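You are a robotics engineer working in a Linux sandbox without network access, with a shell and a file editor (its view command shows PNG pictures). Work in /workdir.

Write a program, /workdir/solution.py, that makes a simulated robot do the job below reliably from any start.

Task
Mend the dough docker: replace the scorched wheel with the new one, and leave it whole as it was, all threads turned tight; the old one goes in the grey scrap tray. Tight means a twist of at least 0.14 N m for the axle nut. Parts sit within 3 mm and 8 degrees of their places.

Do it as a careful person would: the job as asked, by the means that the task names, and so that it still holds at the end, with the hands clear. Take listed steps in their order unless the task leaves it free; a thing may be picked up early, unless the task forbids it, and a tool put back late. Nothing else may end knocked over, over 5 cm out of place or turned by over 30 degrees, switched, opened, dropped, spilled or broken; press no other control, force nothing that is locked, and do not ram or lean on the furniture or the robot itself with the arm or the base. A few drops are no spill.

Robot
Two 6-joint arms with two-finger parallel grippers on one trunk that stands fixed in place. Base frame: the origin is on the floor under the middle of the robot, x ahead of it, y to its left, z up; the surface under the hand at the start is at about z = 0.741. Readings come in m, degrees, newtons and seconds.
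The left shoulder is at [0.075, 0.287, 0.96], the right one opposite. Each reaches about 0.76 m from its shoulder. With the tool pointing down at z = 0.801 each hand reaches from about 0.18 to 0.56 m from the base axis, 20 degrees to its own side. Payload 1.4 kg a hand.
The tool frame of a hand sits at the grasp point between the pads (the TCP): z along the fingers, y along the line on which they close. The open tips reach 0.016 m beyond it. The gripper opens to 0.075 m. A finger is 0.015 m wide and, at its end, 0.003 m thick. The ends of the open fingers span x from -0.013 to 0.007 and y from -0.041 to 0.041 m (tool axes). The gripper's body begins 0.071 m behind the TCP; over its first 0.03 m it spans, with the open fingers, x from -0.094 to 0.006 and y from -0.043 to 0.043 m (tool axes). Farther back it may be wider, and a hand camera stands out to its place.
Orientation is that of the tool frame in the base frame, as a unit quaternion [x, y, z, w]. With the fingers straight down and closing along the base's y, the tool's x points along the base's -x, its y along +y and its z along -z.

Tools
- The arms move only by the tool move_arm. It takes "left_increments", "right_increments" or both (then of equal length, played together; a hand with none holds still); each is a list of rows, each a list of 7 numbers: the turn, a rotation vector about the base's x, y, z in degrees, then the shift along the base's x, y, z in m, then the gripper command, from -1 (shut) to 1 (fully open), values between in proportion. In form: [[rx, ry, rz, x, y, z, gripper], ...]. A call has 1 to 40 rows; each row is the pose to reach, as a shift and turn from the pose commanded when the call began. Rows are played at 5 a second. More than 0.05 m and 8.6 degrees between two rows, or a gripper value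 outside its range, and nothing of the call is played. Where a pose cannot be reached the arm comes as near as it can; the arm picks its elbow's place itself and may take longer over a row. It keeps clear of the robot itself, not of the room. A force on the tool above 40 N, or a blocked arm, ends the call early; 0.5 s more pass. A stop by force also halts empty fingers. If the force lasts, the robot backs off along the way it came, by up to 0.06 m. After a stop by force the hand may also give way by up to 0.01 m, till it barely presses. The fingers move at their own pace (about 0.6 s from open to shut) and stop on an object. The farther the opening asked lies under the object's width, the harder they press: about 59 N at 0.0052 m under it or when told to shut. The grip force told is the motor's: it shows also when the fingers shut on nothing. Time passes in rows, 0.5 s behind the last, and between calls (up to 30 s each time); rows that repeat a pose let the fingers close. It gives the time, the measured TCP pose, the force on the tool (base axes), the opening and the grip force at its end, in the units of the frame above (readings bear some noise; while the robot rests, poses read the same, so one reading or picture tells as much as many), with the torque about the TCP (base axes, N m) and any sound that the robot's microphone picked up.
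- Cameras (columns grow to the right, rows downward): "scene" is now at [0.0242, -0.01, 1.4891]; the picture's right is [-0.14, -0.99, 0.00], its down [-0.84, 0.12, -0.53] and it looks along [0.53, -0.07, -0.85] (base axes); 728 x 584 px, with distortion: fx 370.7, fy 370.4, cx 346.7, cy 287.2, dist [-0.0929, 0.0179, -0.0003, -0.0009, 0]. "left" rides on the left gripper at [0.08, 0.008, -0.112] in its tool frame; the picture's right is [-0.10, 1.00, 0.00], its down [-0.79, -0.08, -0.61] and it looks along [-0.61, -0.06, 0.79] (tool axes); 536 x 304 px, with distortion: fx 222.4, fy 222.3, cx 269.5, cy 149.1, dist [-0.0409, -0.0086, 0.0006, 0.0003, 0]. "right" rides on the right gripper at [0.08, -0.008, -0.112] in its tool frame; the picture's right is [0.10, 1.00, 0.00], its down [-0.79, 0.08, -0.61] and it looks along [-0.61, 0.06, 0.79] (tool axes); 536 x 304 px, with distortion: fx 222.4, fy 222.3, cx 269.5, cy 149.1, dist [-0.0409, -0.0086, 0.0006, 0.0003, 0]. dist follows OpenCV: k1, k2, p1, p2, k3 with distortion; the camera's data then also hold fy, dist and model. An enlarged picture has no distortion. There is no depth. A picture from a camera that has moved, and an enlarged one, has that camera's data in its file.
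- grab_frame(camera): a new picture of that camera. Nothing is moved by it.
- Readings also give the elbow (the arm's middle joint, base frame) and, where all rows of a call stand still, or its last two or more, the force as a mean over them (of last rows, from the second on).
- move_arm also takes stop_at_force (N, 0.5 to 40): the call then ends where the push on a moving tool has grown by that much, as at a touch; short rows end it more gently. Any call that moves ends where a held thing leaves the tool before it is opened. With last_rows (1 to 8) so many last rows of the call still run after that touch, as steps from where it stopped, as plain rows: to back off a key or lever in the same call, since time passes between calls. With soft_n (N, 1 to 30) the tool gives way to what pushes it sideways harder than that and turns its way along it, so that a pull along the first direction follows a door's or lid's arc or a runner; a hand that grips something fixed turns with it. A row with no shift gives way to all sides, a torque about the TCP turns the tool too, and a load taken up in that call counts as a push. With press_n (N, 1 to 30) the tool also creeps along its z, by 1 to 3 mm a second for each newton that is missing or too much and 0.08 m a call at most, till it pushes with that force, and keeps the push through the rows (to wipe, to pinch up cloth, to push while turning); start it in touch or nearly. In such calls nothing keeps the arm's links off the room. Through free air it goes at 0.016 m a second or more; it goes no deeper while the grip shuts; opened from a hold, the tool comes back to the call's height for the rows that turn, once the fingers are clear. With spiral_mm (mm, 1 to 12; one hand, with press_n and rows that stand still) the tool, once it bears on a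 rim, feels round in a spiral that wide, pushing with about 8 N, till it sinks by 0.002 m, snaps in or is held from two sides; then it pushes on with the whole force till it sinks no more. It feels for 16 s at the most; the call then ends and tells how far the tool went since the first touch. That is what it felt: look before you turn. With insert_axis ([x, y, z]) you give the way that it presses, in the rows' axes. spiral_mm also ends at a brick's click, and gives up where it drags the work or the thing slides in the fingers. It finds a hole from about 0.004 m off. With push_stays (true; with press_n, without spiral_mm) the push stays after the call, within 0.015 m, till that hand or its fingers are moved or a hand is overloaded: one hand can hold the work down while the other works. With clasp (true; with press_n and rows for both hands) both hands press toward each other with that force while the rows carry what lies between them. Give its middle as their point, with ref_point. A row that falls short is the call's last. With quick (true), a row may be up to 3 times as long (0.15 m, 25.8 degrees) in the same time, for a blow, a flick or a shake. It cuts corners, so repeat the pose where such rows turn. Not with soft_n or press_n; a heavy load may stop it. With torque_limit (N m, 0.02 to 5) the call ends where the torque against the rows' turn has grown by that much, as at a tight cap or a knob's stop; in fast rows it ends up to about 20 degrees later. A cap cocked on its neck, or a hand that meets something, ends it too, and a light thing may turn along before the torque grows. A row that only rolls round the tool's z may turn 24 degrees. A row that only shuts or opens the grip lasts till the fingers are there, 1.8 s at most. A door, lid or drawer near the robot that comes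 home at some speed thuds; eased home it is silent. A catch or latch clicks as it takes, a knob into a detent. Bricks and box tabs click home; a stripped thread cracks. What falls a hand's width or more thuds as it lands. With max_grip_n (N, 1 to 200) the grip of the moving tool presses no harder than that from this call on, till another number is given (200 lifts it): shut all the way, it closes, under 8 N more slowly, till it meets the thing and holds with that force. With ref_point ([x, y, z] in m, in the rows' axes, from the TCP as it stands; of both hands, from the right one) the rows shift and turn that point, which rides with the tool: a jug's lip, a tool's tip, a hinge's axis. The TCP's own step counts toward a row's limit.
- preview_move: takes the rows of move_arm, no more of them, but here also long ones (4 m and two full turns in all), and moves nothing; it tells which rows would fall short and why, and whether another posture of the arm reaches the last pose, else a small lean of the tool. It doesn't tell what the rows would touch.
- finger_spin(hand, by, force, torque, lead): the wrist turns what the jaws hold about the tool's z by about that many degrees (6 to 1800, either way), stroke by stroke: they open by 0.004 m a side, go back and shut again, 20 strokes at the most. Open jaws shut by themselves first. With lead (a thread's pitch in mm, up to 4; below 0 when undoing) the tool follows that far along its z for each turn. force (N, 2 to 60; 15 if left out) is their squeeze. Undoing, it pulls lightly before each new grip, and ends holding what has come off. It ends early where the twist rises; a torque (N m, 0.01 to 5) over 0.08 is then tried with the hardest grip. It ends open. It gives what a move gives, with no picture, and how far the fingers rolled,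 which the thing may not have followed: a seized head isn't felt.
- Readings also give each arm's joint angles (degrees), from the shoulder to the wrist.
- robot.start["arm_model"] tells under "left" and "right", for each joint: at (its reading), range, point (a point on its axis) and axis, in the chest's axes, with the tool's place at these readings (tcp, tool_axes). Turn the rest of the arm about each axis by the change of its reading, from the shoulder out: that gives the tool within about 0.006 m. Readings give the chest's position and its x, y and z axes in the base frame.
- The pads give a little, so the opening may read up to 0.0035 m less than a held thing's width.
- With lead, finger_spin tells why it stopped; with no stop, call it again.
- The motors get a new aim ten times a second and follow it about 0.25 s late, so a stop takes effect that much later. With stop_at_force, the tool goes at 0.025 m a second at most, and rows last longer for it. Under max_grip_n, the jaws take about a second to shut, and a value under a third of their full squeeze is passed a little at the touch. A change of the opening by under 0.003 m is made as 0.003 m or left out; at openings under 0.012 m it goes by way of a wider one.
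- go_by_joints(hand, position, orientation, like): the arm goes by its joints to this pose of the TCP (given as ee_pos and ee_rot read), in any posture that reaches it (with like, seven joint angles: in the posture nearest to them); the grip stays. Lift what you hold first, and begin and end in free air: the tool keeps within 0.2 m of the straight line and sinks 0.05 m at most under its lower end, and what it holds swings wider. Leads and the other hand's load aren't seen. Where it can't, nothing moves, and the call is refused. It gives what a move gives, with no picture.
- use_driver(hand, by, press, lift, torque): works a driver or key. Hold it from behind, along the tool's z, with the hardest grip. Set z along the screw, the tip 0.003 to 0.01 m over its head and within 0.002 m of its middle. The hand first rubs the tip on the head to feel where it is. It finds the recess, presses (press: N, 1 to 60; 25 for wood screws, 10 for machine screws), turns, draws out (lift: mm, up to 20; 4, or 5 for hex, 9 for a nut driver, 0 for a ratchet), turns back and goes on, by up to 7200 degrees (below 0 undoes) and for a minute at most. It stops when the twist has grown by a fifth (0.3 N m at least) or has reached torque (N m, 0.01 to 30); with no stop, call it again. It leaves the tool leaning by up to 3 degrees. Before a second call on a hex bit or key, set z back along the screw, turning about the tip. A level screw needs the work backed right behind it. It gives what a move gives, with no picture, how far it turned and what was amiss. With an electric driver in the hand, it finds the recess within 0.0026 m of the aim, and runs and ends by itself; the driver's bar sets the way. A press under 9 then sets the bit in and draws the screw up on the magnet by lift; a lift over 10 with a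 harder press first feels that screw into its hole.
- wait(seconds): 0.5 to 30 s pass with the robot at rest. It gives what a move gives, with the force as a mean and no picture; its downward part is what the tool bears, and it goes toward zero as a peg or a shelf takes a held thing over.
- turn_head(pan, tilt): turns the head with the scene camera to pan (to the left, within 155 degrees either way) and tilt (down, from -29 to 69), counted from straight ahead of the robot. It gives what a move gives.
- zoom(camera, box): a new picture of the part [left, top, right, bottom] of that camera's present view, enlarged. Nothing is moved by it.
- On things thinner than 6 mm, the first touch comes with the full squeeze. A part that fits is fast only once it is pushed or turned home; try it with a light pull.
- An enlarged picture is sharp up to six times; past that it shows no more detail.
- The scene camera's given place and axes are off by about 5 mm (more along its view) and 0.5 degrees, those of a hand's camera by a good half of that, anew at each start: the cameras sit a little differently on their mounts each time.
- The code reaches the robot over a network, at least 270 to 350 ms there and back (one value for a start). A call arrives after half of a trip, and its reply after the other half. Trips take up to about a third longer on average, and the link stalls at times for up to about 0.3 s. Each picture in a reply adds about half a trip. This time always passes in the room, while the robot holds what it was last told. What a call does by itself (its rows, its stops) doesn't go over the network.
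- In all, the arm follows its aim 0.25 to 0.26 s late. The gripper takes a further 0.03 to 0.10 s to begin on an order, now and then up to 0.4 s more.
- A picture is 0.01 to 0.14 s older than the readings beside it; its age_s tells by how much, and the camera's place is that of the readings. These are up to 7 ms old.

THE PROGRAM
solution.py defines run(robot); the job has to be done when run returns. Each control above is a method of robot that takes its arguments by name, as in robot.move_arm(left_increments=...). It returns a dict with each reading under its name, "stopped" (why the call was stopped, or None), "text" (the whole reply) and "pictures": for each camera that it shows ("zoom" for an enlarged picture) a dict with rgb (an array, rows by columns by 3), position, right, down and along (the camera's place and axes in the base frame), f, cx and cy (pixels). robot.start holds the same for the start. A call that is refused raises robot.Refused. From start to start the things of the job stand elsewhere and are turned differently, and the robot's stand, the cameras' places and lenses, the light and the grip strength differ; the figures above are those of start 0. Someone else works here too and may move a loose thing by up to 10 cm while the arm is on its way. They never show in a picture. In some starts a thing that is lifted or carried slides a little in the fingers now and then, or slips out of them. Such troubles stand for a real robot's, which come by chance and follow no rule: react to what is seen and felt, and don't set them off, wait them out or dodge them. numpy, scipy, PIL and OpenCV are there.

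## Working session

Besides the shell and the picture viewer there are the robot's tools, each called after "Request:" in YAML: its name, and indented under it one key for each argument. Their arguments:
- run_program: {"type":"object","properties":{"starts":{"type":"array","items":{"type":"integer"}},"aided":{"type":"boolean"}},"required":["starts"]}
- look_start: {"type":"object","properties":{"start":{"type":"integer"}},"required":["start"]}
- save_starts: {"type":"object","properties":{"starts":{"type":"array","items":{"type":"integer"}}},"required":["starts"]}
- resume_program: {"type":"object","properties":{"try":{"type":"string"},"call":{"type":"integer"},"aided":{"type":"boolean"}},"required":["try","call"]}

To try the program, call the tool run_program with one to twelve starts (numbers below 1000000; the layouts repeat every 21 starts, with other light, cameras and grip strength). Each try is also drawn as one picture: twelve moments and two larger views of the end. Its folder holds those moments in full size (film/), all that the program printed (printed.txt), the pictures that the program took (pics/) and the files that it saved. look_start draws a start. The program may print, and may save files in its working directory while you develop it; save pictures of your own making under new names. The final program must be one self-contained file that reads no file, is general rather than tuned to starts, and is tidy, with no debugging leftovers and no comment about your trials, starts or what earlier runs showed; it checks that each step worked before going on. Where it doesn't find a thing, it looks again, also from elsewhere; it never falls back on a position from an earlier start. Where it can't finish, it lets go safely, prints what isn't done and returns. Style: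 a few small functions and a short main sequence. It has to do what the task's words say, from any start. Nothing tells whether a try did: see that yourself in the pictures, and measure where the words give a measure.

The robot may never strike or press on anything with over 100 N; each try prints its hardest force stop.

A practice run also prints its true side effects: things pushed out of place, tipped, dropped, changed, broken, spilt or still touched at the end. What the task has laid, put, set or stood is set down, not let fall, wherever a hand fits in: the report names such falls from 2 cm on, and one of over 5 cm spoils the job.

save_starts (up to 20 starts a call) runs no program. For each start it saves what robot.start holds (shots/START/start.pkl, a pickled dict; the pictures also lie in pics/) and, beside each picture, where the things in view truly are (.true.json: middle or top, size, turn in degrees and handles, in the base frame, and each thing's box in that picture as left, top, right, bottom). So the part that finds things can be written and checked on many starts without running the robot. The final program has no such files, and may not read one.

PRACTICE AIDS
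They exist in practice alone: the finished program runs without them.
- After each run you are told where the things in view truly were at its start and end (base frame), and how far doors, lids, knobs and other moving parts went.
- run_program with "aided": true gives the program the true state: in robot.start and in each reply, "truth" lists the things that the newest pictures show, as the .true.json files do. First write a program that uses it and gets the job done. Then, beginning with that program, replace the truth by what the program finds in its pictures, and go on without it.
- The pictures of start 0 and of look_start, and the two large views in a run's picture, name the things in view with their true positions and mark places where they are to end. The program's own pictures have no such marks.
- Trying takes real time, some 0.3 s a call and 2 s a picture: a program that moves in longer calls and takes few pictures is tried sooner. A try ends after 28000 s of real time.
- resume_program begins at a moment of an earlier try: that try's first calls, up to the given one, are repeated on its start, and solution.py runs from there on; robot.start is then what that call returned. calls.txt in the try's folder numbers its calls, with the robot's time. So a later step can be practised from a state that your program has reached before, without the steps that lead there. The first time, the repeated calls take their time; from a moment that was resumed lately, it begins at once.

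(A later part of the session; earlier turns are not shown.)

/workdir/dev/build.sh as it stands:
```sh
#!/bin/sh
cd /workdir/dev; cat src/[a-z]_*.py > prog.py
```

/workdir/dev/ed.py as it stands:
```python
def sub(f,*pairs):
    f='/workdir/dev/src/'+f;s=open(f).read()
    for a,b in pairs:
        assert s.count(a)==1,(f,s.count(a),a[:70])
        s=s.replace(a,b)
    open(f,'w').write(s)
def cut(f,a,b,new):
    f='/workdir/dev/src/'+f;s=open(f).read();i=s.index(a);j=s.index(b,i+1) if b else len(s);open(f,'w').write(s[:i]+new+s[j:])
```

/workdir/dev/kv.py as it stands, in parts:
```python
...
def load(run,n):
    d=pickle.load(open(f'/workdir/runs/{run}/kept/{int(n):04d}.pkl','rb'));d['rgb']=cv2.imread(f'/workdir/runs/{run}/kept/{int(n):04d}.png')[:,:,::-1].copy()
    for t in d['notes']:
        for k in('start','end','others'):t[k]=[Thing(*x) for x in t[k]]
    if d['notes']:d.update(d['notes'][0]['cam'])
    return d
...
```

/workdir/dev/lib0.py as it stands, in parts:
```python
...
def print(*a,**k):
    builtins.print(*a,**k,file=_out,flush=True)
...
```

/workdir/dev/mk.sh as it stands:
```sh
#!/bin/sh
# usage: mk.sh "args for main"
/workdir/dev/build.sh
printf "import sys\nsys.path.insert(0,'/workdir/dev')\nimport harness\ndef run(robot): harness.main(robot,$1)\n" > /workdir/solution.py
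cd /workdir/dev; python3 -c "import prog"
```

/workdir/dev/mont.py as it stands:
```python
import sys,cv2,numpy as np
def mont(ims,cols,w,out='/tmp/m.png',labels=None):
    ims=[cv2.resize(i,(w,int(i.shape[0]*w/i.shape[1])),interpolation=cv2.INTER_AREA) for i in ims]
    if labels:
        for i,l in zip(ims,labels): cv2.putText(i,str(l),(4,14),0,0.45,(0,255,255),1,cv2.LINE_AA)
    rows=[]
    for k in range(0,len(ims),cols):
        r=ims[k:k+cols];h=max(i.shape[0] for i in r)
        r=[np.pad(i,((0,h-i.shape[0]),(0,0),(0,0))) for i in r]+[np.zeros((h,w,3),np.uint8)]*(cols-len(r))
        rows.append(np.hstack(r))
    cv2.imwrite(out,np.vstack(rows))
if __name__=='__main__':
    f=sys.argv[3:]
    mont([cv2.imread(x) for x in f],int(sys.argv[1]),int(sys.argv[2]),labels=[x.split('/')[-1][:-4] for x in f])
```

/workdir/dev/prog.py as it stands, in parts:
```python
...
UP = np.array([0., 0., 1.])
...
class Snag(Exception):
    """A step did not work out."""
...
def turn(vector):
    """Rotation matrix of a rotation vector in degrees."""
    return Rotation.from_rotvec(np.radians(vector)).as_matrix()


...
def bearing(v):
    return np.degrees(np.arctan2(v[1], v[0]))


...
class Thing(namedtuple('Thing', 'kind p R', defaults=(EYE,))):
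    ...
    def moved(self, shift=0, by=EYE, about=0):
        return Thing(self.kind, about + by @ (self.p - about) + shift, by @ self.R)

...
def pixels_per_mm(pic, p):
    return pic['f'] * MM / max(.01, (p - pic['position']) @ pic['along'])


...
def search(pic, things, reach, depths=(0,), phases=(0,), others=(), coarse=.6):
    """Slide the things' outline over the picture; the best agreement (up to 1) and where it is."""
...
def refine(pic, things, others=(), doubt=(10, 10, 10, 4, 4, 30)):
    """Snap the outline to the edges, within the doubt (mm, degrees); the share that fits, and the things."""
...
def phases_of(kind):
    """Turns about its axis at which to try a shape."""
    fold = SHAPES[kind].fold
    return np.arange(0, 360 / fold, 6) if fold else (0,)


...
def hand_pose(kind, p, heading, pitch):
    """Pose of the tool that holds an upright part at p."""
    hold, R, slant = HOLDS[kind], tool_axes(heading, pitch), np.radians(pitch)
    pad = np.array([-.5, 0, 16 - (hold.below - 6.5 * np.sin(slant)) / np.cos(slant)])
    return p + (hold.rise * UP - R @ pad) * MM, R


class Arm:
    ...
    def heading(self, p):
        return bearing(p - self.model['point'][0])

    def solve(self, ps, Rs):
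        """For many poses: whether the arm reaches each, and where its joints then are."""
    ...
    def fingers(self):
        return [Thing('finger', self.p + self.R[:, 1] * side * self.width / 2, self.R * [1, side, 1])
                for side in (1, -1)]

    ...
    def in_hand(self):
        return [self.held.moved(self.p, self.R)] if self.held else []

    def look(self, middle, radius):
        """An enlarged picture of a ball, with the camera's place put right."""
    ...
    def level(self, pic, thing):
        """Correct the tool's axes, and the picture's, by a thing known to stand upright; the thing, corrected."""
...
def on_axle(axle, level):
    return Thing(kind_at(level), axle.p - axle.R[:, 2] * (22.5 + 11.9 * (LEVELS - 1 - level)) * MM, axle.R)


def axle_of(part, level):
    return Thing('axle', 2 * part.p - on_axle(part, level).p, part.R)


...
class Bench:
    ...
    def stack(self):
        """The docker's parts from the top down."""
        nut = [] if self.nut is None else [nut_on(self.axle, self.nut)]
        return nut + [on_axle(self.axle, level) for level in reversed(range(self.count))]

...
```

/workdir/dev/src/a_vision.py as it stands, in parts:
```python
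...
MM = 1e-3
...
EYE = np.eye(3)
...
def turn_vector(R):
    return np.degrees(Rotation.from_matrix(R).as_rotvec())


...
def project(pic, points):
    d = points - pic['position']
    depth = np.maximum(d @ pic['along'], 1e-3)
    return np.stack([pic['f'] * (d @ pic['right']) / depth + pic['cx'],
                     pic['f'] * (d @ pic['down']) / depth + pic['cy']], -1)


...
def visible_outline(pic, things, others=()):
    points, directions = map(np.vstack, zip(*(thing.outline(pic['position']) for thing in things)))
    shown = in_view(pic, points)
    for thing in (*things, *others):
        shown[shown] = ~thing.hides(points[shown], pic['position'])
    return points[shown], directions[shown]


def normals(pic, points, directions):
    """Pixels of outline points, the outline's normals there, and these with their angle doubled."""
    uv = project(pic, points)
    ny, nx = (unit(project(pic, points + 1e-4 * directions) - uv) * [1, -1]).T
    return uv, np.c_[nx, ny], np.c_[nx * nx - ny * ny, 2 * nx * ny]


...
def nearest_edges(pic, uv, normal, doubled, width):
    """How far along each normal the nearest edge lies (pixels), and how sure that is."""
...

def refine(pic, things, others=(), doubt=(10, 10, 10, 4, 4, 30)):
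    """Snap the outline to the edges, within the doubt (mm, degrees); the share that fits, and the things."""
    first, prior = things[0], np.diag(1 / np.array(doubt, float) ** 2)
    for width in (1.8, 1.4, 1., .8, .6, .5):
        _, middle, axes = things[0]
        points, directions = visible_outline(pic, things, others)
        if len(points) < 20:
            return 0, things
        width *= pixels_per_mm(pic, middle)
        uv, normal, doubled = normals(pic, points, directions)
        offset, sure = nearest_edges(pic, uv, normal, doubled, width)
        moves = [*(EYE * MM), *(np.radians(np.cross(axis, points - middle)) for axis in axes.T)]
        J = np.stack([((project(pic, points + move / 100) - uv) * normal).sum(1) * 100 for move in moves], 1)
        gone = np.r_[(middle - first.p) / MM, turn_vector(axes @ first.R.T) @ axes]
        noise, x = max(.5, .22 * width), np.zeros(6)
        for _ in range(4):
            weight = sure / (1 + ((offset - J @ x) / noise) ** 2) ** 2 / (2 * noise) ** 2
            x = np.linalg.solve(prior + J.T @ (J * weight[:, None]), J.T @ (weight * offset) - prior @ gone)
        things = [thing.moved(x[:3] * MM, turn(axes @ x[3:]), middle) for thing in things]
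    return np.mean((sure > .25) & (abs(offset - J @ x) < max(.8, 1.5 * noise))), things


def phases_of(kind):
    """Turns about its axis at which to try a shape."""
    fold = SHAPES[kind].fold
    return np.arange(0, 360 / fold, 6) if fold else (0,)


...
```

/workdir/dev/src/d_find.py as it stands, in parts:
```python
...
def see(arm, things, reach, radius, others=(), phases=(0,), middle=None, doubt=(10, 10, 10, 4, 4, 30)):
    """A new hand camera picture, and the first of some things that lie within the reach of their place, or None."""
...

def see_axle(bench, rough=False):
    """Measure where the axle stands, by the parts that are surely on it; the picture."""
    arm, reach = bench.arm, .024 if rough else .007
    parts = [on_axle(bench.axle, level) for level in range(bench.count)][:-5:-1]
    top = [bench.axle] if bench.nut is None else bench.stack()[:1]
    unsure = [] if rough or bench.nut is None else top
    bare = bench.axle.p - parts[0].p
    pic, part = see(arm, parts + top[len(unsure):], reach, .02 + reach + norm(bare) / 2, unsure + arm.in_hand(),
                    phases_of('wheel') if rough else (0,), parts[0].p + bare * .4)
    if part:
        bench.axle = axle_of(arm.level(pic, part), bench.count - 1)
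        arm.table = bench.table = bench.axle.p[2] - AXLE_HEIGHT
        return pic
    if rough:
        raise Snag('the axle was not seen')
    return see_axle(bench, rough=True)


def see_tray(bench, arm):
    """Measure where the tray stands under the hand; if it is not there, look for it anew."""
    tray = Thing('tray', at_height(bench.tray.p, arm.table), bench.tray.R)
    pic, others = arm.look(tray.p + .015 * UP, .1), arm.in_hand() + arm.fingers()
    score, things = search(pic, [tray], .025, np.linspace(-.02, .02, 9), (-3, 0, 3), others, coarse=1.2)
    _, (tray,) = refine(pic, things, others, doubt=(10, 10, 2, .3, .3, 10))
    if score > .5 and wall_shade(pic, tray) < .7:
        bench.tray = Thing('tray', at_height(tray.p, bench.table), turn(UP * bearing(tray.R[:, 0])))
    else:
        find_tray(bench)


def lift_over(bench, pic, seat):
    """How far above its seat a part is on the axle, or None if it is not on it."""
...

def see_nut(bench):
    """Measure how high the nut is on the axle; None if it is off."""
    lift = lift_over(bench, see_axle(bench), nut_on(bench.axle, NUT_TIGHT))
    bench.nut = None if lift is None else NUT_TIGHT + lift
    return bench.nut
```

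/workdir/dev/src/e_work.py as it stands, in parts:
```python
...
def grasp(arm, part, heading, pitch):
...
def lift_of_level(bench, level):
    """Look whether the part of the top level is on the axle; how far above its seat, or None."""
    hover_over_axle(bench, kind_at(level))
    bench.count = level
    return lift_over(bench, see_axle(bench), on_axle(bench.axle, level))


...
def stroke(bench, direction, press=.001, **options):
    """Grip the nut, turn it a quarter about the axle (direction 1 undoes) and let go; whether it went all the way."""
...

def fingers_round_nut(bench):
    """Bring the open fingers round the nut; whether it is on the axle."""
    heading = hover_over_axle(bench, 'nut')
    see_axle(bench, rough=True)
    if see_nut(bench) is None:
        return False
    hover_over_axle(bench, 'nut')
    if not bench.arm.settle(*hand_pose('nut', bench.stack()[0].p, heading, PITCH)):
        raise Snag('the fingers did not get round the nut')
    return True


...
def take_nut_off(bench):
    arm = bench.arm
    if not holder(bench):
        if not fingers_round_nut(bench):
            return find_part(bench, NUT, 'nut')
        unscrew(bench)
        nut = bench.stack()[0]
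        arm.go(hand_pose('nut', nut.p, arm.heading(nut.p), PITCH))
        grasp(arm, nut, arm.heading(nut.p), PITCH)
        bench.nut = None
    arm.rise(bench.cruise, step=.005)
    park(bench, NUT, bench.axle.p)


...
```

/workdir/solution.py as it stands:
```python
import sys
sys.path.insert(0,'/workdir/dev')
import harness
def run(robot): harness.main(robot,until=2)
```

View /tmp/m.png

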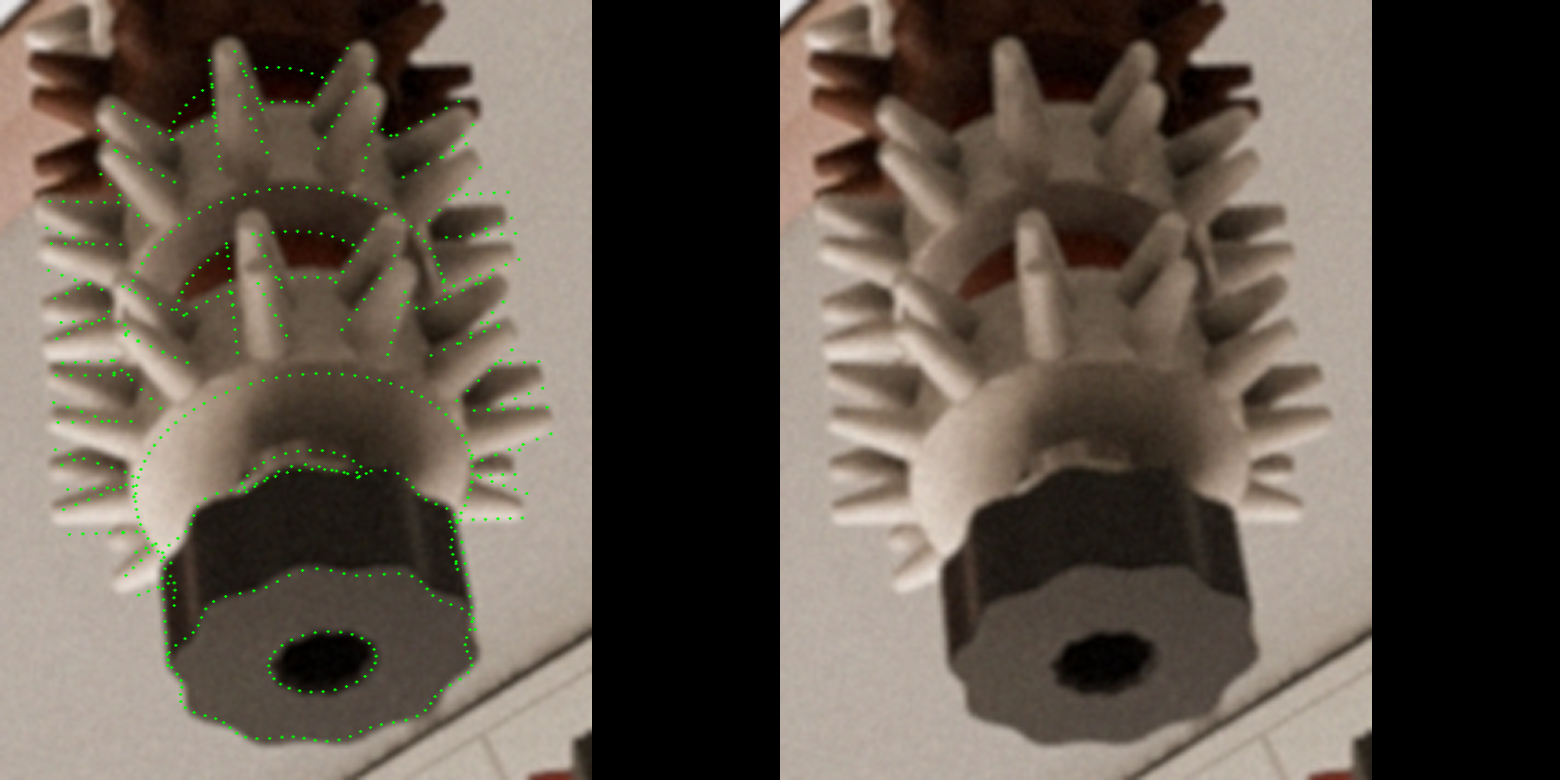

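```bash
cd /workdir/dev && cat > t10.py <<'E'
from kv import *
p=load('012_start3',17);t=p['notes'][0];print(p['rgb'].shape,pixels_per_mm(p,t['end'][0].p))
print('start',t['start'][0].p*1e3,bearing(t['start'][0].R[:,0]))
for withnut in (1,0):
  for ph in range(-9,10,3):
    th=[x.moved(0,turn(UP*ph),t['start'][0].p) for x in t['start']];oth=t['others']
    if not withnut:oth=oth+th[-1:];th=th[:-1]
    s,th=search(p,th,.007,np.linspace(-.007,.007,5),(0,),oth)
    f,th=refine(p,th,oth);a=th[0]
    f2,th=refine(p,th,oth);b=th[0]
    print(withnut,ph,'%.2f %.2f'%(s,f),a.p*1e3,np.degrees(a.R[:2,2]),'%.1f'%bearing(a.R[:,0]),'| %.2f'%f2,b.p*1e3,np.degrees(b.R[:2,2]),'%.1f'%bearing(b.R[:,0]))
E
python3 t10.py
```

```text
(306, 536, 3) 2.5568506537986115
start [503.6  96.4 883.1] 13.972276827402778
1 -9 0.26 0.26 [501.9  96.6 884.4] [-0.4  1.1] 4.7 | 0.29 [501.6  96.8 884.7] [-0.0  2.4] 3.5
1 -6 0.29 0.28 [502.4  96.3 883.9] [0.6 0.1] 8.3 | 0.29 [502.6  96.3 883.8] [1.5 1.0] 7.8
1 -3 0.37 0.39 [501.6  96.9 884.2] [-0.9  2.7] 10.7 | 0.44 [500.5  97.2 885.4] [-1.4  4.1] 9.8
1 0 0.41 0.38 [502.0  96.7 884.4] [0.9 2.3] 11.9 | 0.39 [501.7  96.8 884.7] [0.7 2.9] 11.2
1 3 0.38 0.37 [502.7  96.9 884.1] [0.7 1.6] 14.2 | 0.38 [502.5  96.9 884.1] [0.7 1.8] 13.5
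1 6 0.32 0.31 [503.7  97.2 883.9] [-0.8  0.6] 18.9 | 0.31 [503.4  97.3 884.2] [-0.9  0.8] 18.9
1 9 0.30 0.29 [507.5  96.0 881.4] [-1.5  0.2] 22.8 | 0.30 [505.9  96.4 882.6] [-2.0  0.7] 22.4
0 -9 0.26 0.28 [506.3  93.6 878.0] [0.1 1.2] 5.2 | 0.29 [506.5  93.5 877.8] [0.3 1.4] 5.0
0 -6 0.33 0.31 [507.2  93.0 876.6] [1.0 0.5] 8.5 | 0.35 [506.9  93.4 877.5] [0.9 1.3] 8.9
0 -3 0.40 0.37 [505.4  94.2 879.3] [0.4 2.1] 9.8 | 0.48 [503.2  95.7 882.2] [0.3 3.9] 9.4
0 0 0.37 0.47 [501.9  96.4 883.7] [-0.9  2.9] 11.1 | 0.54 [501.6  96.6 884.1] [-0.8  4.6] 9.3
0 3 0.29 0.29 [509.9  92.9 873.9] [ 1.4 -0.6] 17.6 | 0.30 [512.7  91.7 870.8] [ 1.4 -1.4] 18.2
0 6 0.22 0.27 [510.7  92.7 873.2] [ 0.7 -0.6] 19.7 | 0.26 [511.0  92.4 872.8] [ 0.8 -0.8] 19.7
0 9 0.20 0.27 [509.2  92.9 875.2] [-0.1  0.6] 22.7 | 0.29 [510.0  92.4 874.2] [0.1 0.5] 23.1
```

```bash
cd /workdir/dev && python3 - <<'E'
from ed import *
cut('a_vision.py','def refine(','def phases_of','''def refine(pic, things, others=(), doubt=(10, 10, 10, 4, 4, 30)):
    """Snap the outline to the edges, within the doubt (mm, degrees); the share that fits, and the things."""
    first, prior = things[0], np.diag(1 / np.array(doubt, float) ** 2)
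    for width in np.array([1.8, 1.2, .8, .5]) * pixels_per_mm(pic, first.p):
        for _ in range(8):
            _, middle, axes = things[0]
            points, directions = visible_outline(pic, things, others)
            if len(points) < 20:
                return 0, things
            uv, normal, doubled = normals(pic, points, directions)
            offset, sure = nearest_edges(pic, uv, normal, doubled, width)
            moves = [*(EYE * MM), *(np.radians(np.cross(axis, points - middle)) for axis in axes.T)]
            J = np.stack([((project(pic, points + move / 100) - uv) * normal).sum(1) * 100 for move in moves], 1)
            gone = np.r_[(middle - first.p) / MM, turn_vector(axes @ first.R.T) @ axes]
            noise, x = max(.5, .25 * width), np.zeros(6)
            for _ in range(4):
                weight = sure / (1 + ((offset - J @ x) / noise) ** 2) ** 1.5 / (2 * noise) ** 2
                x = np.linalg.solve(prior + J.T @ (J * weight[:, None]), J.T @ (weight * offset) - prior @ gone)
            things = [thing.moved(x[:3] * MM, turn(axes @ x[3:]), middle) for thing in things]
            if abs(J @ x).mean() < .02 * width:
                break
    return np.mean((sure > .25) & (abs(offset - J @ x) < max(.8, 1.3 * noise))), things


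''')
E
./build.sh; time python3 t10.py
```

```text
(306, 536, 3) 2.5568506537986115
start [503.6  96.4 883.1] 13.972276827402778
1 -9 0.26 0.29 [500.8  96.9 885.5] [-0.5  2.9] 2.8 | 0.29 [500.5  97.1 885.9] [-0.6  3.0] 2.8
1 -6 0.29 0.45 [500.7  97.2 885.2] [-1.3  4.1] 9.8 | 0.46 [500.6  97.2 885.3] [-1.4  4.2] 9.8
1 -3 0.37 0.45 [500.7  97.0 885.1] [-1.4  3.9] 9.7 | 0.44 [500.4  97.0 885.4] [-1.5  3.6] 10.0
1 0 0.41 0.39 [501.7  96.8 884.6] [0.7 3.2] 10.6 | 0.38 [501.6  96.9 884.7] [0.8 3.3] 10.6
1 3 0.38 0.39 [501.8  96.8 884.6] [0.7 2.9] 11.2 | 0.39 [501.7  96.8 884.6] [0.7 3.1] 10.7
1 6 0.32 0.39 [502.5  96.8 884.2] [0.7 1.9] 13.3 | 0.39 [501.7  96.8 884.6] [0.7 3.1] 10.8
1 9 0.30 0.29 [505.9  96.4 882.9] [-3.4  0.8] 23.3 | 0.30 [505.7  96.6 883.1] [-3.5  0.7] 23.5
0 -9 0.26 0.31 [506.4  93.7 878.2] [0.8 1.5] 4.6 | 0.30 [505.4  94.0 879.0] [1.0 2.8] 3.1
0 -6 0.33 0.55 [501.5  96.6 884.2] [-0.9  4.4] 9.5 | 0.55 [501.4  96.6 884.3] [-0.8  4.6] 9.2
0 -3 0.40 0.55 [501.5  96.6 884.2] [-0.8  4.4] 9.5 | 0.55 [501.4  96.6 884.3] [-0.8  4.6] 9.2
0 0 0.37 0.54 [501.4  96.7 884.3] [-0.9  4.3] 9.5 | 0.55 [501.4  96.6 884.3] [-0.8  4.6] 9.2
0 3 0.29 0.31 [513.3  91.4 870.1] [ 1.4 -1.8] 18.1 | 0.30 [513.3  91.4 870.0] [ 1.6 -1.7] 17.2
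0 6 0.22 0.27 [511.0  92.3 872.8] [ 0.8 -0.8] 19.7 | 0.31 [513.5  91.3 869.9] [ 1.5 -1.8] 18.1
0 9 0.20 0.31 [504.1  95.6 881.2] [-1.5  0.4] 24.5 | 0.31 [503.1  96.1 882.3] [-1.4  1.3] 23.6
real	0m4.712s
user	0m4.847s
sys	0m0.056s
```

```bash
cd /workdir/dev && python3 - <<'E'
from ed import *
cut('d_find.py','def see_axle(','def see_tray','''def see_axle(bench, rough=False):
    """Measure where the axle stands, by the parts that are surely on it; the picture."""
    arm = bench.arm
    if rough:
        things = bench.stack()[:5] + [bench.axle] * (bench.nut is None)
        pic = arm.look(things[1].p, .065)
        _, found = search(pic, things, .024, np.linspace(-.024, .024, 11), phases_of('wheel'), arm.in_hand() + arm.fingers())
        bench.axle = bench.axle.moved(found[0].p - things[0].p, found[0].R @ things[0].R.T, things[0].p)
    stack = bench.stack()
    nut, parts = ([], stack[:4] + [bench.axle]) if bench.nut is None else (stack[:1], stack[1:5])
    bare = bench.axle.p - parts[0].p
    pic, part = see(arm, parts, .007, .027 + norm(bare) / 2, nut + arm.in_hand(), (-4, 0, 4), parts[0].p + bare * .3)
    if part:
        bench.axle = axle_of(arm.level(pic, part), bench.count - 1)
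        arm.table = bench.table = bench.axle.p[2] - AXLE_HEIGHT
        return pic
    if rough:
        raise Snag('the axle was not seen')
    return see_axle(bench, rough=True)


''')
E
./mk.sh "resume=('012_start3',1),until=2"
```

```text
(no output)
```

Request:
resume_program:
  try: "012_start3"
  call: 14
  aided: true

```text
start 3: the program ran to its end; ended at 307 s after 141 calls; force stops 0; side effects: none; picture: runs/013_start3/film.png
truly, at the start (base frame, m): spiked wheel middle [0.503, 0.106, 0.759], turned -82.0 degrees; spiked wheel middle [0.503, 0.106, 0.783], turned -82.0 degrees; spiked wheel middle [0.503, 0.106, 0.806], turned -82.0 degrees; new wheel middle [0.36, 0.224, 0.739], turned 109.0 degrees; spiked wheel middle [0.503, 0.106, 0.854], turned -82.0 degrees; spiked wheel middle [0.503, 0.106, 0.878], turned -82.0 degrees; axle nut middle [0.503, 0.106, 0.898], turned 88.0 degrees; scorched wheel middle [0.503, 0.106, 0.83], turned -82.0 degrees; grey scrap tray top [0.432, -0.24, 0.737], turned -55.0 degrees; docker frame middle [0.515, 0.016, 0.823], turned -82.0 degrees; scrap tray middle [0.432, -0.24, 0.748], turned -55.0 degrees
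truly, at the end (base frame, m): spiked wheel middle [0.503, 0.106, 0.759], turned -83.0 degrees; spiked wheel middle [0.503, 0.106, 0.783], turned -83.0 degrees; spiked wheel middle [0.503, 0.106, 0.806], turned -83.0 degrees; new wheel middle [0.36, 0.224, 0.739], turned 109.0 degrees; spacer middle [0.503, 0.106, 0.842], turned -83.0 degrees; spiked wheel middle [0.503, 0.106, 0.854], turned -83.0 degrees; spacer middle [0.503, 0.106, 0.866], turned -83.0 degrees; spiked wheel middle [0.503, 0.106, 0.878], turned -83.0 degrees; axle nut middle [0.404, 0.124, 0.742], turned 86.0 degrees; scorched wheel middle [0.503, 0.106, 0.83], turned -83.0 degrees; grey scrap tray top [0.432, -0.24, 0.737], turned -55.0 degrees; scrap tray middle [0.432, -0.24, 0.748], turned -55.0 degrees
Trying again: the axle was not seen.
Trying again: the axle was not seen.
Trying again: the axle was not seen.
Trying again: the axle was not seen.
Not done: the axle was not seen.
```

```bash
cd /workdir/runs/013_start3 && grep -v -E " (stroke|shut|open) t" out.txt | cut -c1-170 | head -120; rm -f /tmp/m.png; ls fits | wc -l
```

```text
== 1 take_nut_off () call 14 t0 real 0s cpu 0s
   #15 l travel t45 p [487.3 103.7 948.1] lag [ 1.2 -1.4  0.7] [-0.1  0.3 -0.4] h-24 F [-5.5  2.7 -0.9] Mz 0.04 w 47.9  
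   #16 l travel t46 p [487.9 103.0 944.8] lag [ 0.6 -0.7 -4.1] [ 0.1  0.5 -0.4] h-24 F [-0.7  0.0  0.3] Mz 0.00 w 47.9  
  *18 see_axle wheel score 0.42 fit 0.59 p [502.3  96.2 883.6] tilt [-0.8  4.4] yaw 9
      lean [4.4 0.8 0.0] p [501.5 101.0 883.1]
  *19 see_axle wheel score 0.52 fit 0.60 p [501.5 101.0 883.1] tilt [0.0 0.1] yaw 9
      lean [4.4 0.7 0.0] p [501.5 101.1 883.1]
  *19 lift_over nut score 0.84 fit 0.65 p [501.5 100.9 902.2] tilt [ 0.8 -0.3] yaw 17
      lift 1.47
   #20 l travel t49 p [493.7 102.6 941.5] lag [2.6 0.8 1.0] [-0.4 -0.4  0.2] h-25 F [-2.9 -0.1  1.1] Mz -0.05 w 47.9  
   #21 l settle t51 p [496.2 103.0 922.8] lag [ 0.1  0.4 -2.7] [-0.1  0.3  0.1] h-25 F [-1.5 -0.1  1.7] Mz 0.05 w 47.9  
   #22 l lower t52 p [495.9 103.8 919.0] lag [ 0.6  0.1 -2.9] [0.2 0.3 0.1] h-25 F [-0.1 -0.4  0.0] Mz 0.01 w 47.9  
   #23 l lower t53 p [496.0 102.2 914.2] lag [ 0.9  1.3 -2.1] [ 0.0 -0.0  0.2] h-25 F [ 2.0 -1.7  0.5] Mz -0.04 w 47.9  
   #24 l settle t54 p [497.2 103.9 912.2] lag [ 0.1  0.9 -0.1] [-0.0  0.0  0.3] h-25 F [ 2.1 -0.6  0.7] Mz 0.02 w 47.9  
   #25 l settle t55 p [495.9 103.8 909.8] lag [0.5 0.5 2.3] [-0.2 -0.2  0.0] h-25 F [-2.4  1.5 -1.6] Mz -0.06 w 47.9  
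      TRUE spiked wheel 0.503 0.106 0.759 y-82 t0; spiked wheel 0.503 0.106 0.783 y-82 t0; spiked wheel 0.503 0.106 0.806 y-82 t0; new wheel 0.360 0.224 0.739 y109 t0; sp
      TRUE axle nut 0.503 0.106 0.898 y-91 t0
      TRUE axle nut 0.503 0.106 0.898 y0 t0
      TRUE axle nut 0.503 0.106 0.899 y91 t0
  *42 see_axle wheel score 0.50 fit 0.60 p [504.7 101.6 880.5] tilt [-0.4  0.0] yaw 10
      lean [4.5 1.1 0.0] p [504.5 101.6 880.4]
  *42 lift_over nut score 0.70 fit 0.67 p [504.4 101.8 901.4] tilt [-0.2 -0.1] yaw 22
      lift 3.35
      TRUE axle nut 0.503 0.106 0.899 y-179 t0
      TRUE axle nut 0.503 0.106 0.899 y-89 t0
      TRUE axle nut 0.503 0.106 0.900 y1 t0
      TRUE axle nut 0.503 0.106 0.900 y91 t0
  *59 see_axle wheel score 0.52 fit 0.63 p [505.1 101.7 880.7] tilt [-0.1  0.2] yaw 10
      lean [4.6 1.2 0.0] p [505.0 101.8 880.7]
  *59 lift_over nut score 0.59 fit 0.72 p [505.0 101.7 902.7] tilt [-0.0  0.0] yaw 21
      lift 4.37
      TRUE axle nut 0.503 0.106 0.900 y-179 t0
      TRUE axle nut 0.503 0.106 0.901 y-89 t0
      TRUE axle nut 0.503 0.106 0.901 y1 t0
      TRUE axle nut 0.503 0.106 0.901 y91 t0
  *76 see_axle wheel score 0.52 fit 0.62 p [505.1 102.7 880.9] tilt [-0.2  0.2] yaw 10
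      lean [4.8 1.5 0.0] p [505.0 102.8 880.8]
  *76 lift_over nut score 0.79 fit 0.75 p [505.0 102.7 904.1] tilt [ 0.2 -0.1] yaw 21
      lift 5.62
      TRUE axle nut 0.503 0.106 0.902 y-179 t0
      TRUE axle nut 0.503 0.106 0.902 y-88 t0
      TRUE axle nut 0.503 0.106 0.902 y1 t0
      TRUE axle nut 0.503 0.106 0.903 y91 t0
  *93 see_axle wheel score 0.52 fit 0.59 p [505.1 102.9 880.9] tilt [ 0.3 -0.1] yaw 10
      lean [4.7 1.2 0.0] p [505.3 102.9 880.9]
  *93 lift_over nut score 0.78 fit 0.76 p [505.3 102.7 905.3] tilt [-0.1 -0.1] yaw 21
      lift 6.81
      TRUE axle nut 0.503 0.106 0.903 y-179 t0
      TRUE axle nut 0.503 0.106 0.903 y-89 t0
  *102 see_axle wheel score 0.51 fit 0.60 p [504.8 102.6 880.9] tilt [-0.0 -0.2] yaw 10
      lean [4.5 1.2 0.0] p [504.7 102.4 880.9]
  *102 lift_over nut score 0.72 fit 0.69 p [504.7 102.3 906.0] tilt [-0.1  0.1] yaw 21
      lift 7.49
      TRUE axle nut 0.503 0.107 0.903 y0 t0
      TRUE axle nut 0.503 0.107 0.903 y87 t0
  *111 see_axle wheel score 0.50 fit 0.59 p [504.7 101.6 881.3] tilt [-0.2  0.4] yaw 9
      lean [4.9 1.4 0.0] p [504.6 101.9 881.3]
  *111 lift_over nut score 0.76 fit 0.72 p [504.6 101.9 906.3] tilt [ 0.2 -0.2] yaw 16
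      lift 7.41
   #112 l take_nut_off t254 p [498.8 103.4 912.8] lag [0.6 0.8 5.4] [-0.2 -0.5 -0.0] h-24 F [0.1 0.1 1.0] Mz 0.03 w 47.9  
   #113 l settle t255 p [500.3 104.5 913.1] lag [-0.3  0.5  5.1] [-0.1 -0.2 -0.2] h-24 F [ 5.3 -3.6  1.4] Mz 0.08 w 47.9  
   #114 l settle t256 p [500.2 104.8 912.5] lag [-1.1 -0.1  5.7] [-0.2 -0.1  0.1] h-24 F [1.6 1.1 0.5] Mz 0.03 w 47.9  
   #116 l rise t260 p [498.4 106.3 940.4] lag [ 0.7 -1.6  8.4] [-0.2 -0.5 -0.0] h-24 F [-2.4  0.9 -2.5] Mz 0.02 w 30.8  
   way way_to_park nut ('left', '[400.0 120.0 744.7]', 'swing 0', 30, '[27.1  inf]')
   #118 l travel t263 p [394.4 124.0 945.9] lag [ 1.0 -1.6  2.9] [-0.4 -0.5 -0.1] h-28 F [ 2.9 -0.7  0.6] Mz 0.00 w 30.8  
   #119 l travel t265 p [397.2 124.0 822.5] lag [-1.8 -1.6 -1.6] [ 0.1  0.2 -0.2] h-28 F [0.9 0.8 1.6] Mz 0.01 w 30.8  
      rough max 0.68 n>1.5: 0
  *121 see_held nut score 0.68 fit 0.75 p [400.2 121.7 818.3] tilt [ 0.6 -0.6] yaw 13
   #122 l settle t269 p [396.8 123.5 761.9] lag [ 0.2 -1.3 -0.4] [-0.3 -0.2 -0.0] h-28 F [-0.6  0.2  0.6] Mz 0.00 w 30.8  
   #123 l lower t270 p [396.9 122.3 757.0] lag [ 0.2 -1.5  0.5] [-0.3  0.3 -0.1] h-28 F [-0.5  0.2  1.5] Mz -0.02 w 30.8  
   #124 l lower t271 p [396.9 122.5 756.5] lag [ 0.3 -1.8 -0.5] [-0.2  0.5 -0.1] h-28 F [ 0.3 -0.1  1.5] Mz 0.01 w 30.8  
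   #125 l lower t272 p [397.3 122.7 756.3] lag [-0.1 -2.4 -1.4] [-0.1  0.5  0.2] h-28 F [-1.7  0.4  2.6] Mz 0.05 w 30.8  
   #126 l lower t273 p [397.1 121.7 756.2] lag [-0.2 -1.9 -2.1] [-0.3  0.3  0.3] h-28 F [-1.5  1.3  3.4] Mz 0.03 w 30.8  
   #127 l lower t274 p [397.6 122.4 755.9] lag [-0.9 -2.2 -2.5] [-0.1  0.3  0.0] h-27 F [-3.9  0.8  9.3] Mz 0.06 w 30.8  
   #128 l lower t276 p [397.3 121.9 755.5] lag [-1.2 -1.9 -6.1] [-0.0  0.3 -0.3] h-28 F [-5.5  2.9 12.9] Mz 0.12 w 30.8  
      TRUE spacer 0.503 0.106 0.771 y-83 t0; spacer 0.503 0.106 0.795 y-83 t0; spacer 0.503 0.106 0.818 y-83 t0; axle nut 0.404 0.124 0.742 y86 t0
   #130 l rise t279 p [393.7 120.5 785.5] lag [ 2.4 -0.5  4.0] [ 0.1 -0.4  0.3] h-28 F [ 0.7 -0.6 -2.9] Mz -0.05 w 47.9  
  *131 see_loose nut score 0.77 fit 0.68 p [401.3 119.5 747.3] tilt [ 0.9 -0.7] yaw 16
      looks axle nut True face [90.0 79.0 68.5] rel -0.50 -0.53 -0.57
      lean [4.2 0.5 0.0] p [401.9 119.0 747.4]
== 2 take_off (10, 'wheel 6') call 131 t279 real 1051s cpu 4s
   #132 l rise t283 p [395.3 119.8 944.2] lag [0.8 0.2 4.6] [ 0.1 -0.2  0.1] h-28 F [ 0.8  0.8 -0.7] Mz -0.01 w 47.9  
   #133 l travel t284 p [496.9 103.5 948.4] lag [0.9 1.4 0.4] [0.2 0.6 0.4] h-24 F [-6.1  1.9 -2.2] Mz 0.02 w 67.8  
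   #134 l travel t286 p [498.2 102.7 942.7] lag [-0.4  2.2 -2.1] [0.1 0.6 0.3] h-24 F [ 1.5 -0.3  2.4] Mz -0.03 w 67.8  
  *135 see_axle spacer score 0.31 fit 0.35 p [501.8 104.2 872.8] tilt [-0.9  0.5] yaw 9
  *137 see_axle spacer score 0.28 fit 0.35 p [502.1 103.9 872.4] tilt [-0.8  0.3] yaw 10
PRINT Trying again: the axle was not seen.
   #138 l travel t289 p [497.4 104.0 940.7] lag [ 0.5  1.6 -0.6] [0.0 0.4 0.3] h-24 F [-0.3 -0.3  0.4] Mz 0.02 w 67.8  
  *139 see_axle spacer score 0.29 fit 0.37 p [502.3 103.8 872.4] tilt [-0.7  0.7] yaw 9
  *141 see_axle spacer score 0.31 fit 0.36 p [503.3 103.4 871.4] tilt [-0.6  0.1] yaw 10
PRINT Trying again: the axle was not seen.
   #142 l travel t292 p [497.6 104.5 940.4] lag [0.5 0.9 0.3] [0.1 0.4 0.2] h-24 F [-1.2  0.7  1.1] Mz 0.03 w 67.8  
  *143 see_axle spacer score 0.31 fit 0.38 p [504.0 103.1 870.5] tilt [-0.0 -0.2] yaw 10
  *145 see_axle spacer score 0.30 fit 0.38 p [502.1 103.9 872.6] tilt [-1.1  0.3] yaw 10
PRINT Trying again: the axle was not seen.
   #146 l travel t296 p [497.0 104.5 940.8] lag [-2.0  2.4  3.2] [0.0 0.3 0.2] h-24 F [ 3.5 -2.2  0.9] Mz 0.00 w 67.8  
  *147 see_axle spacer score 0.29 fit 0.38 p [502.0 103.9 873.0] tilt [-1.2  0.3] yaw 10
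  *149 see_axle spacer score 0.31 fit 0.38 p [503.5 103.3 871.4] tilt [-0.2 -0.1] yaw 10
PRINT Trying again: the axle was not seen.
   #150 l travel t300 p [496.7 105.2 939.6] lag [1.4 0.2 1.1] [0.0 0.2 0.2] h-24 F [-1.0  0.5  0.9] Mz 0.00 w 67.8  
  *151 see_axle spacer score 0.30 fit 0.40 p [503.9 103.3 870.7] tilt [-0.2 -0.1] yaw 10
  *153 see_axle spacer score 0.32 fit 0.36 p [502.4 103.8 872.1] tilt [-0.7  0.6] yaw 9
PRINT Not done: the axle was not seen.
   #154 l rise t303 p [497.6 105.5 946.6] lag [ 0.5 -0.1  2.2] [0.1 0.3 0.1] h-24 F [ 0.3 -0.9 -1.2] Mz 0.01 w 67.8  
   #155 l step_aside t306 p [274.6 479.1 999.4] lag [-4.6  0.9  0.6] [-0.2  0.3 -0.1] h40 F [1.7 0.1 0.4] Mz 0.03 w 67.8  
== end call 155 t306 real 1078s cpu 8s
27
```

```bash
nproc; cd /workdir/runs/013_start3 && grep -E " (stroke|shut|open) t" out.txt | cut -c1-170 | sed -n '1,8p;17,24p;73,82p'; sed -n '26,34p' calls.txt | cut -c1-150
```

```text
2
   #26 l stroke t57 p [499.2 105.5 916.1] lag [ 0.3  0.9 -2.0] [ 0.2  0.4 -0.3] h-69 F [-6.1  1.4 -1.2] Mz 0.08 w 47.9  
   #27 l shut t59 p [499.9 105.1 915.5] lag [-0.4  1.3 -0.9] [0.0 0.3 0.1] h-69 F [0.2 0.4 1.9] Mz -0.02 w 30.5  
   #28 l stroke t62 p [500.4  99.5 914.7] lag [-4.2 -0.5 -1.6] [0.2 1.4 0.0] h21 F [3.5 0.0 0.3] Mz -0.02 w 30.5  
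   #29 l open t64 p [500.4  99.7 914.4] lag [-4.2 -0.7 -1.3] [ 0.2  1.4 -0.1] h21 F [ 0.7  0.3 -0.6] Mz -0.02 w 47.6  
   #30 l stroke t67 p [500.3 106.1 915.2] lag [-0.8  0.3 -1.1] [ 0.2  0.3 -0.0] h-69 F [-4.0 -0.2 -1.2] Mz 0.05 w 47.6  
   #31 l shut t69 p [499.6 105.9 914.9] lag [-0.1  0.5 -0.8] [ 0.1  0.1 -0.0] h-69 F [ 0.4 -0.3  1.8] Mz -0.04 w 30.5  
   #32 l stroke t72 p [501.0 100.2 913.7] lag [-4.8 -1.2 -0.6] [0.1 1.2 0.1] h21 F [1.9 0.2 0.7] Mz -0.10 w 30.5  
   #33 l open t73 p [501.0 100.1 913.6] lag [-4.8 -1.1 -0.5] [0.2 1.1 0.0] h21 F [ 1.6 -0.1  0.1] Mz 0.02 w 47.6  
   #43 l stroke t96 p [502.4 106.6 914.1] lag [ 0.1  0.3 -0.9] [ 0.1  0.6 -0.1] h-69 F [-3.1  0.8 -0.5] Mz 0.03 w 48.4  
   #44 l shut t98 p [502.1 106.5 914.6] lag [ 0.4  0.4 -1.4] [-0.1  0.2  0.1] h-69 F [-0.1  0.0  0.2] Mz -0.01 w 30.8  
   #45 l stroke t102 p [501.6 100.7 912.4] lag [-2.4 -1.1 -0.2] [-0.2  1.1  0.3] h21 F [-3.8  2.9 -0.2] Mz -0.09 w 30.5  
   #46 l open t103 p [500.4 101.2 913.6] lag [-1.2 -1.6 -1.4] [-0.4  0.7  0.3] h21 F [-0.6  0.1 -0.3] Mz 0.01 w 48.4  
   #47 l stroke t106 p [501.8 106.7 913.6] lag [ 0.7  0.2 -0.4] [ 0.1  0.2 -0.3] h-69 F [-4.8  0.5 -1.3] Mz 0.03 w 48.4  
   #48 l shut t108 p [502.0 106.3 914.1] lag [ 0.5  0.6 -0.9] [0.0 0.1 0.1] h-69 F [ 1.0 -0.1  1.3] Mz 0.00 w 30.5  
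   #49 l stroke t111 p [501.6 100.7 913.0] lag [-2.4 -1.1 -0.8] [-0.3  0.9  0.5] h20 F [-1.7  2.1  0.5] Mz -0.08 w 30.5  
   #50 l open t113 p [500.9 100.6 913.2] lag [-1.7 -1.0 -1.0] [-0.3  0.5  0.1] h21 F [-2.9  1.5 -1.0] Mz -0.02 w 48.4  
   #103 l stroke t234 p [501.6 106.7 917.7] lag [1.1 1.0 0.1] [0.0 0.3 0.2] h-69 F [ 1.8 -0.5 -0.2] Mz -0.03 w 48.4  
   #104 l shut t236 p [501.7 107.6 917.4] lag [1.0 0.1 0.4] [-0.0  0.2  0.1] h-69 F [-0.3 -0.4 -0.5] Mz -0.01 w 30.8  
   #105 l stroke t240 p [500.4 100.9 917.1] lag [-1.0 -0.5 -0.3] [0.3 0.5 0.3] h21 F [-2.6  1.8  0.1] Mz -0.04 w 30.5  
   #106 l open t241 p [500.2 101.0 916.5] lag [-0.8 -0.6  0.3] [ 0.2  0.3 -0.1] h21 F [-2.1 -0.1 -0.1] Mz -0.01 w 47.6  
   #107 l stroke t244 p [502.8 108.0 918.5] lag [-0.1 -0.3 -0.7] [ 0.1  0.4 -0.2] h-69 F [-4.7 -0.3 -2.3] Mz 0.09 w 47.6  
   #108 l shut t246 p [502.2 106.1 919.2] lag [ 0.5  1.6 -1.4] [-0.2  0.4  0.1] h-69 F [ 4.1 -1.4  2.6] Mz -0.06 w 30.8  
   #109 l stroke t249 p [501.0 101.5 917.3] lag [-1.6 -1.1 -0.5] [ 0.4  0.4 -0.0] h21 F [-4.8  2.3 -0.1] Mz -0.03 w 30.8  
   #110 l open t250 p [500.9 100.9 917.3] lag [-1.5 -0.5 -0.5] [0.3 0.6 0.1] h21 F [0.0 0.1 0.3] Mz -0.03 w 47.9  
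   #115 l shut t258 p [499.5 104.8 913.3] lag [-0.4 -0.1  4.9] [-0.0 -0.1 -0.0] h-24 F [ 0.4 -0.9  0.3] Mz 0.01 w 30.8  
   #129 l open t277 p [395.1 118.0 756.1] lag [ 1.0  2.0 -6.7] [ 0.8 -0.0  0.4] h-28 F [-6.5  0.6 12.1] Mz 0.22 w 47.6  
26 57.3 s move_arm
27 59.1 s move_arm
28 62.4 s move_arm
29 63.8 s move_arm
30 66.9 s move_arm
31 68.7 s move_arm
32 72.0 s move_arm
33 73.3 s move_arm
34 76.4 s move_arm
```

```bash
cd /workdir/dev && python3 - <<'E'
from ed import *
cut('d_find.py','def see_axle(','def see_tray','''def see_axle(bench, unsure=(), rough=False):
    """Measure where the axle stands, by the parts that are surely on it; the picture."""
    arm = bench.arm
    if rough:
        things = [*unsure, *bench.stack()[:5]] + [bench.axle] * (bench.nut is None)
        pic = arm.look(things[1].p, .065)
        _, found = search(pic, things, .024, np.linspace(-.024, .024, 11), phases_of('wheel'), arm.in_hand() + arm.fingers())
        motion = found[0].p - things[0].p, found[0].R @ things[0].R.T, things[0].p
        bench.axle, *unsure = (thing.moved(*motion) for thing in (bench.axle, *unsure))
    stack = bench.stack()
    nut, parts = ([], stack[:4] + [bench.axle]) if bench.nut is None else (stack[:1], stack[1:5])
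    bare = bench.axle.p - parts[0].p
    pic, part = see(arm, parts, .007, .027 + norm(bare) / 2, [*nut, *unsure, *arm.in_hand()], (-4, 0, 4), parts[0].p + bare * .3)
    if part:
        bench.axle = axle_of(arm.level(pic, part), bench.count - 1)
        arm.table = bench.table = bench.axle.p[2] - AXLE_HEIGHT
        return pic
    if rough:
        raise Snag('the axle was not seen')
    return see_axle(bench, unsure, rough=True)


''')
sub('e_work.py',('''    return lift_over(bench, see_axle(bench), on_axle(bench.axle, level))''','''    pic = see_axle(bench, [on_axle(bench.axle, level)])
    return lift_over(bench, pic, on_axle(bench.axle, level))'''),
('''def fingers_round_nut''','''def face_nut(bench):
    """Turn the open fingers back to the middle of a stroke, and measure from there how high the nut is."""
    nut = bench.stack()[0]
    bench.arm.go(hand_pose('nut', nut.p, bench.arm.heading(nut.p), PITCH))
    if see_nut(bench) is None:
        raise Snag('the nut is not to be seen on the axle')


def fingers_round_nut'''),
('''        if see_nut(bench) is None:
            raise Snag('the nut is not to be seen on the axle')
        if bench.nut >''','''        face_nut(bench)
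        if bench.nut >'''),
('''        arm.go(hand_pose('nut', nut.p, arm.heading(nut.p), PITCH))
        grasp(''','''        grasp('''),
('''        if see_nut(bench) is None:
            raise Snag('the nut is not on the axle')
''','''        face_nut(bench)
'''),
('''    see_nut(bench)
    stroke(bench, -1, torque_limit=.2, angle=2)
    see_nut(bench)''','''    face_nut(bench)
    stroke(bench, -1, torque_limit=.2, angle=2)
    face_nut(bench)'''))
E
./mk.sh "until=4"
```

```text
(no output)
```

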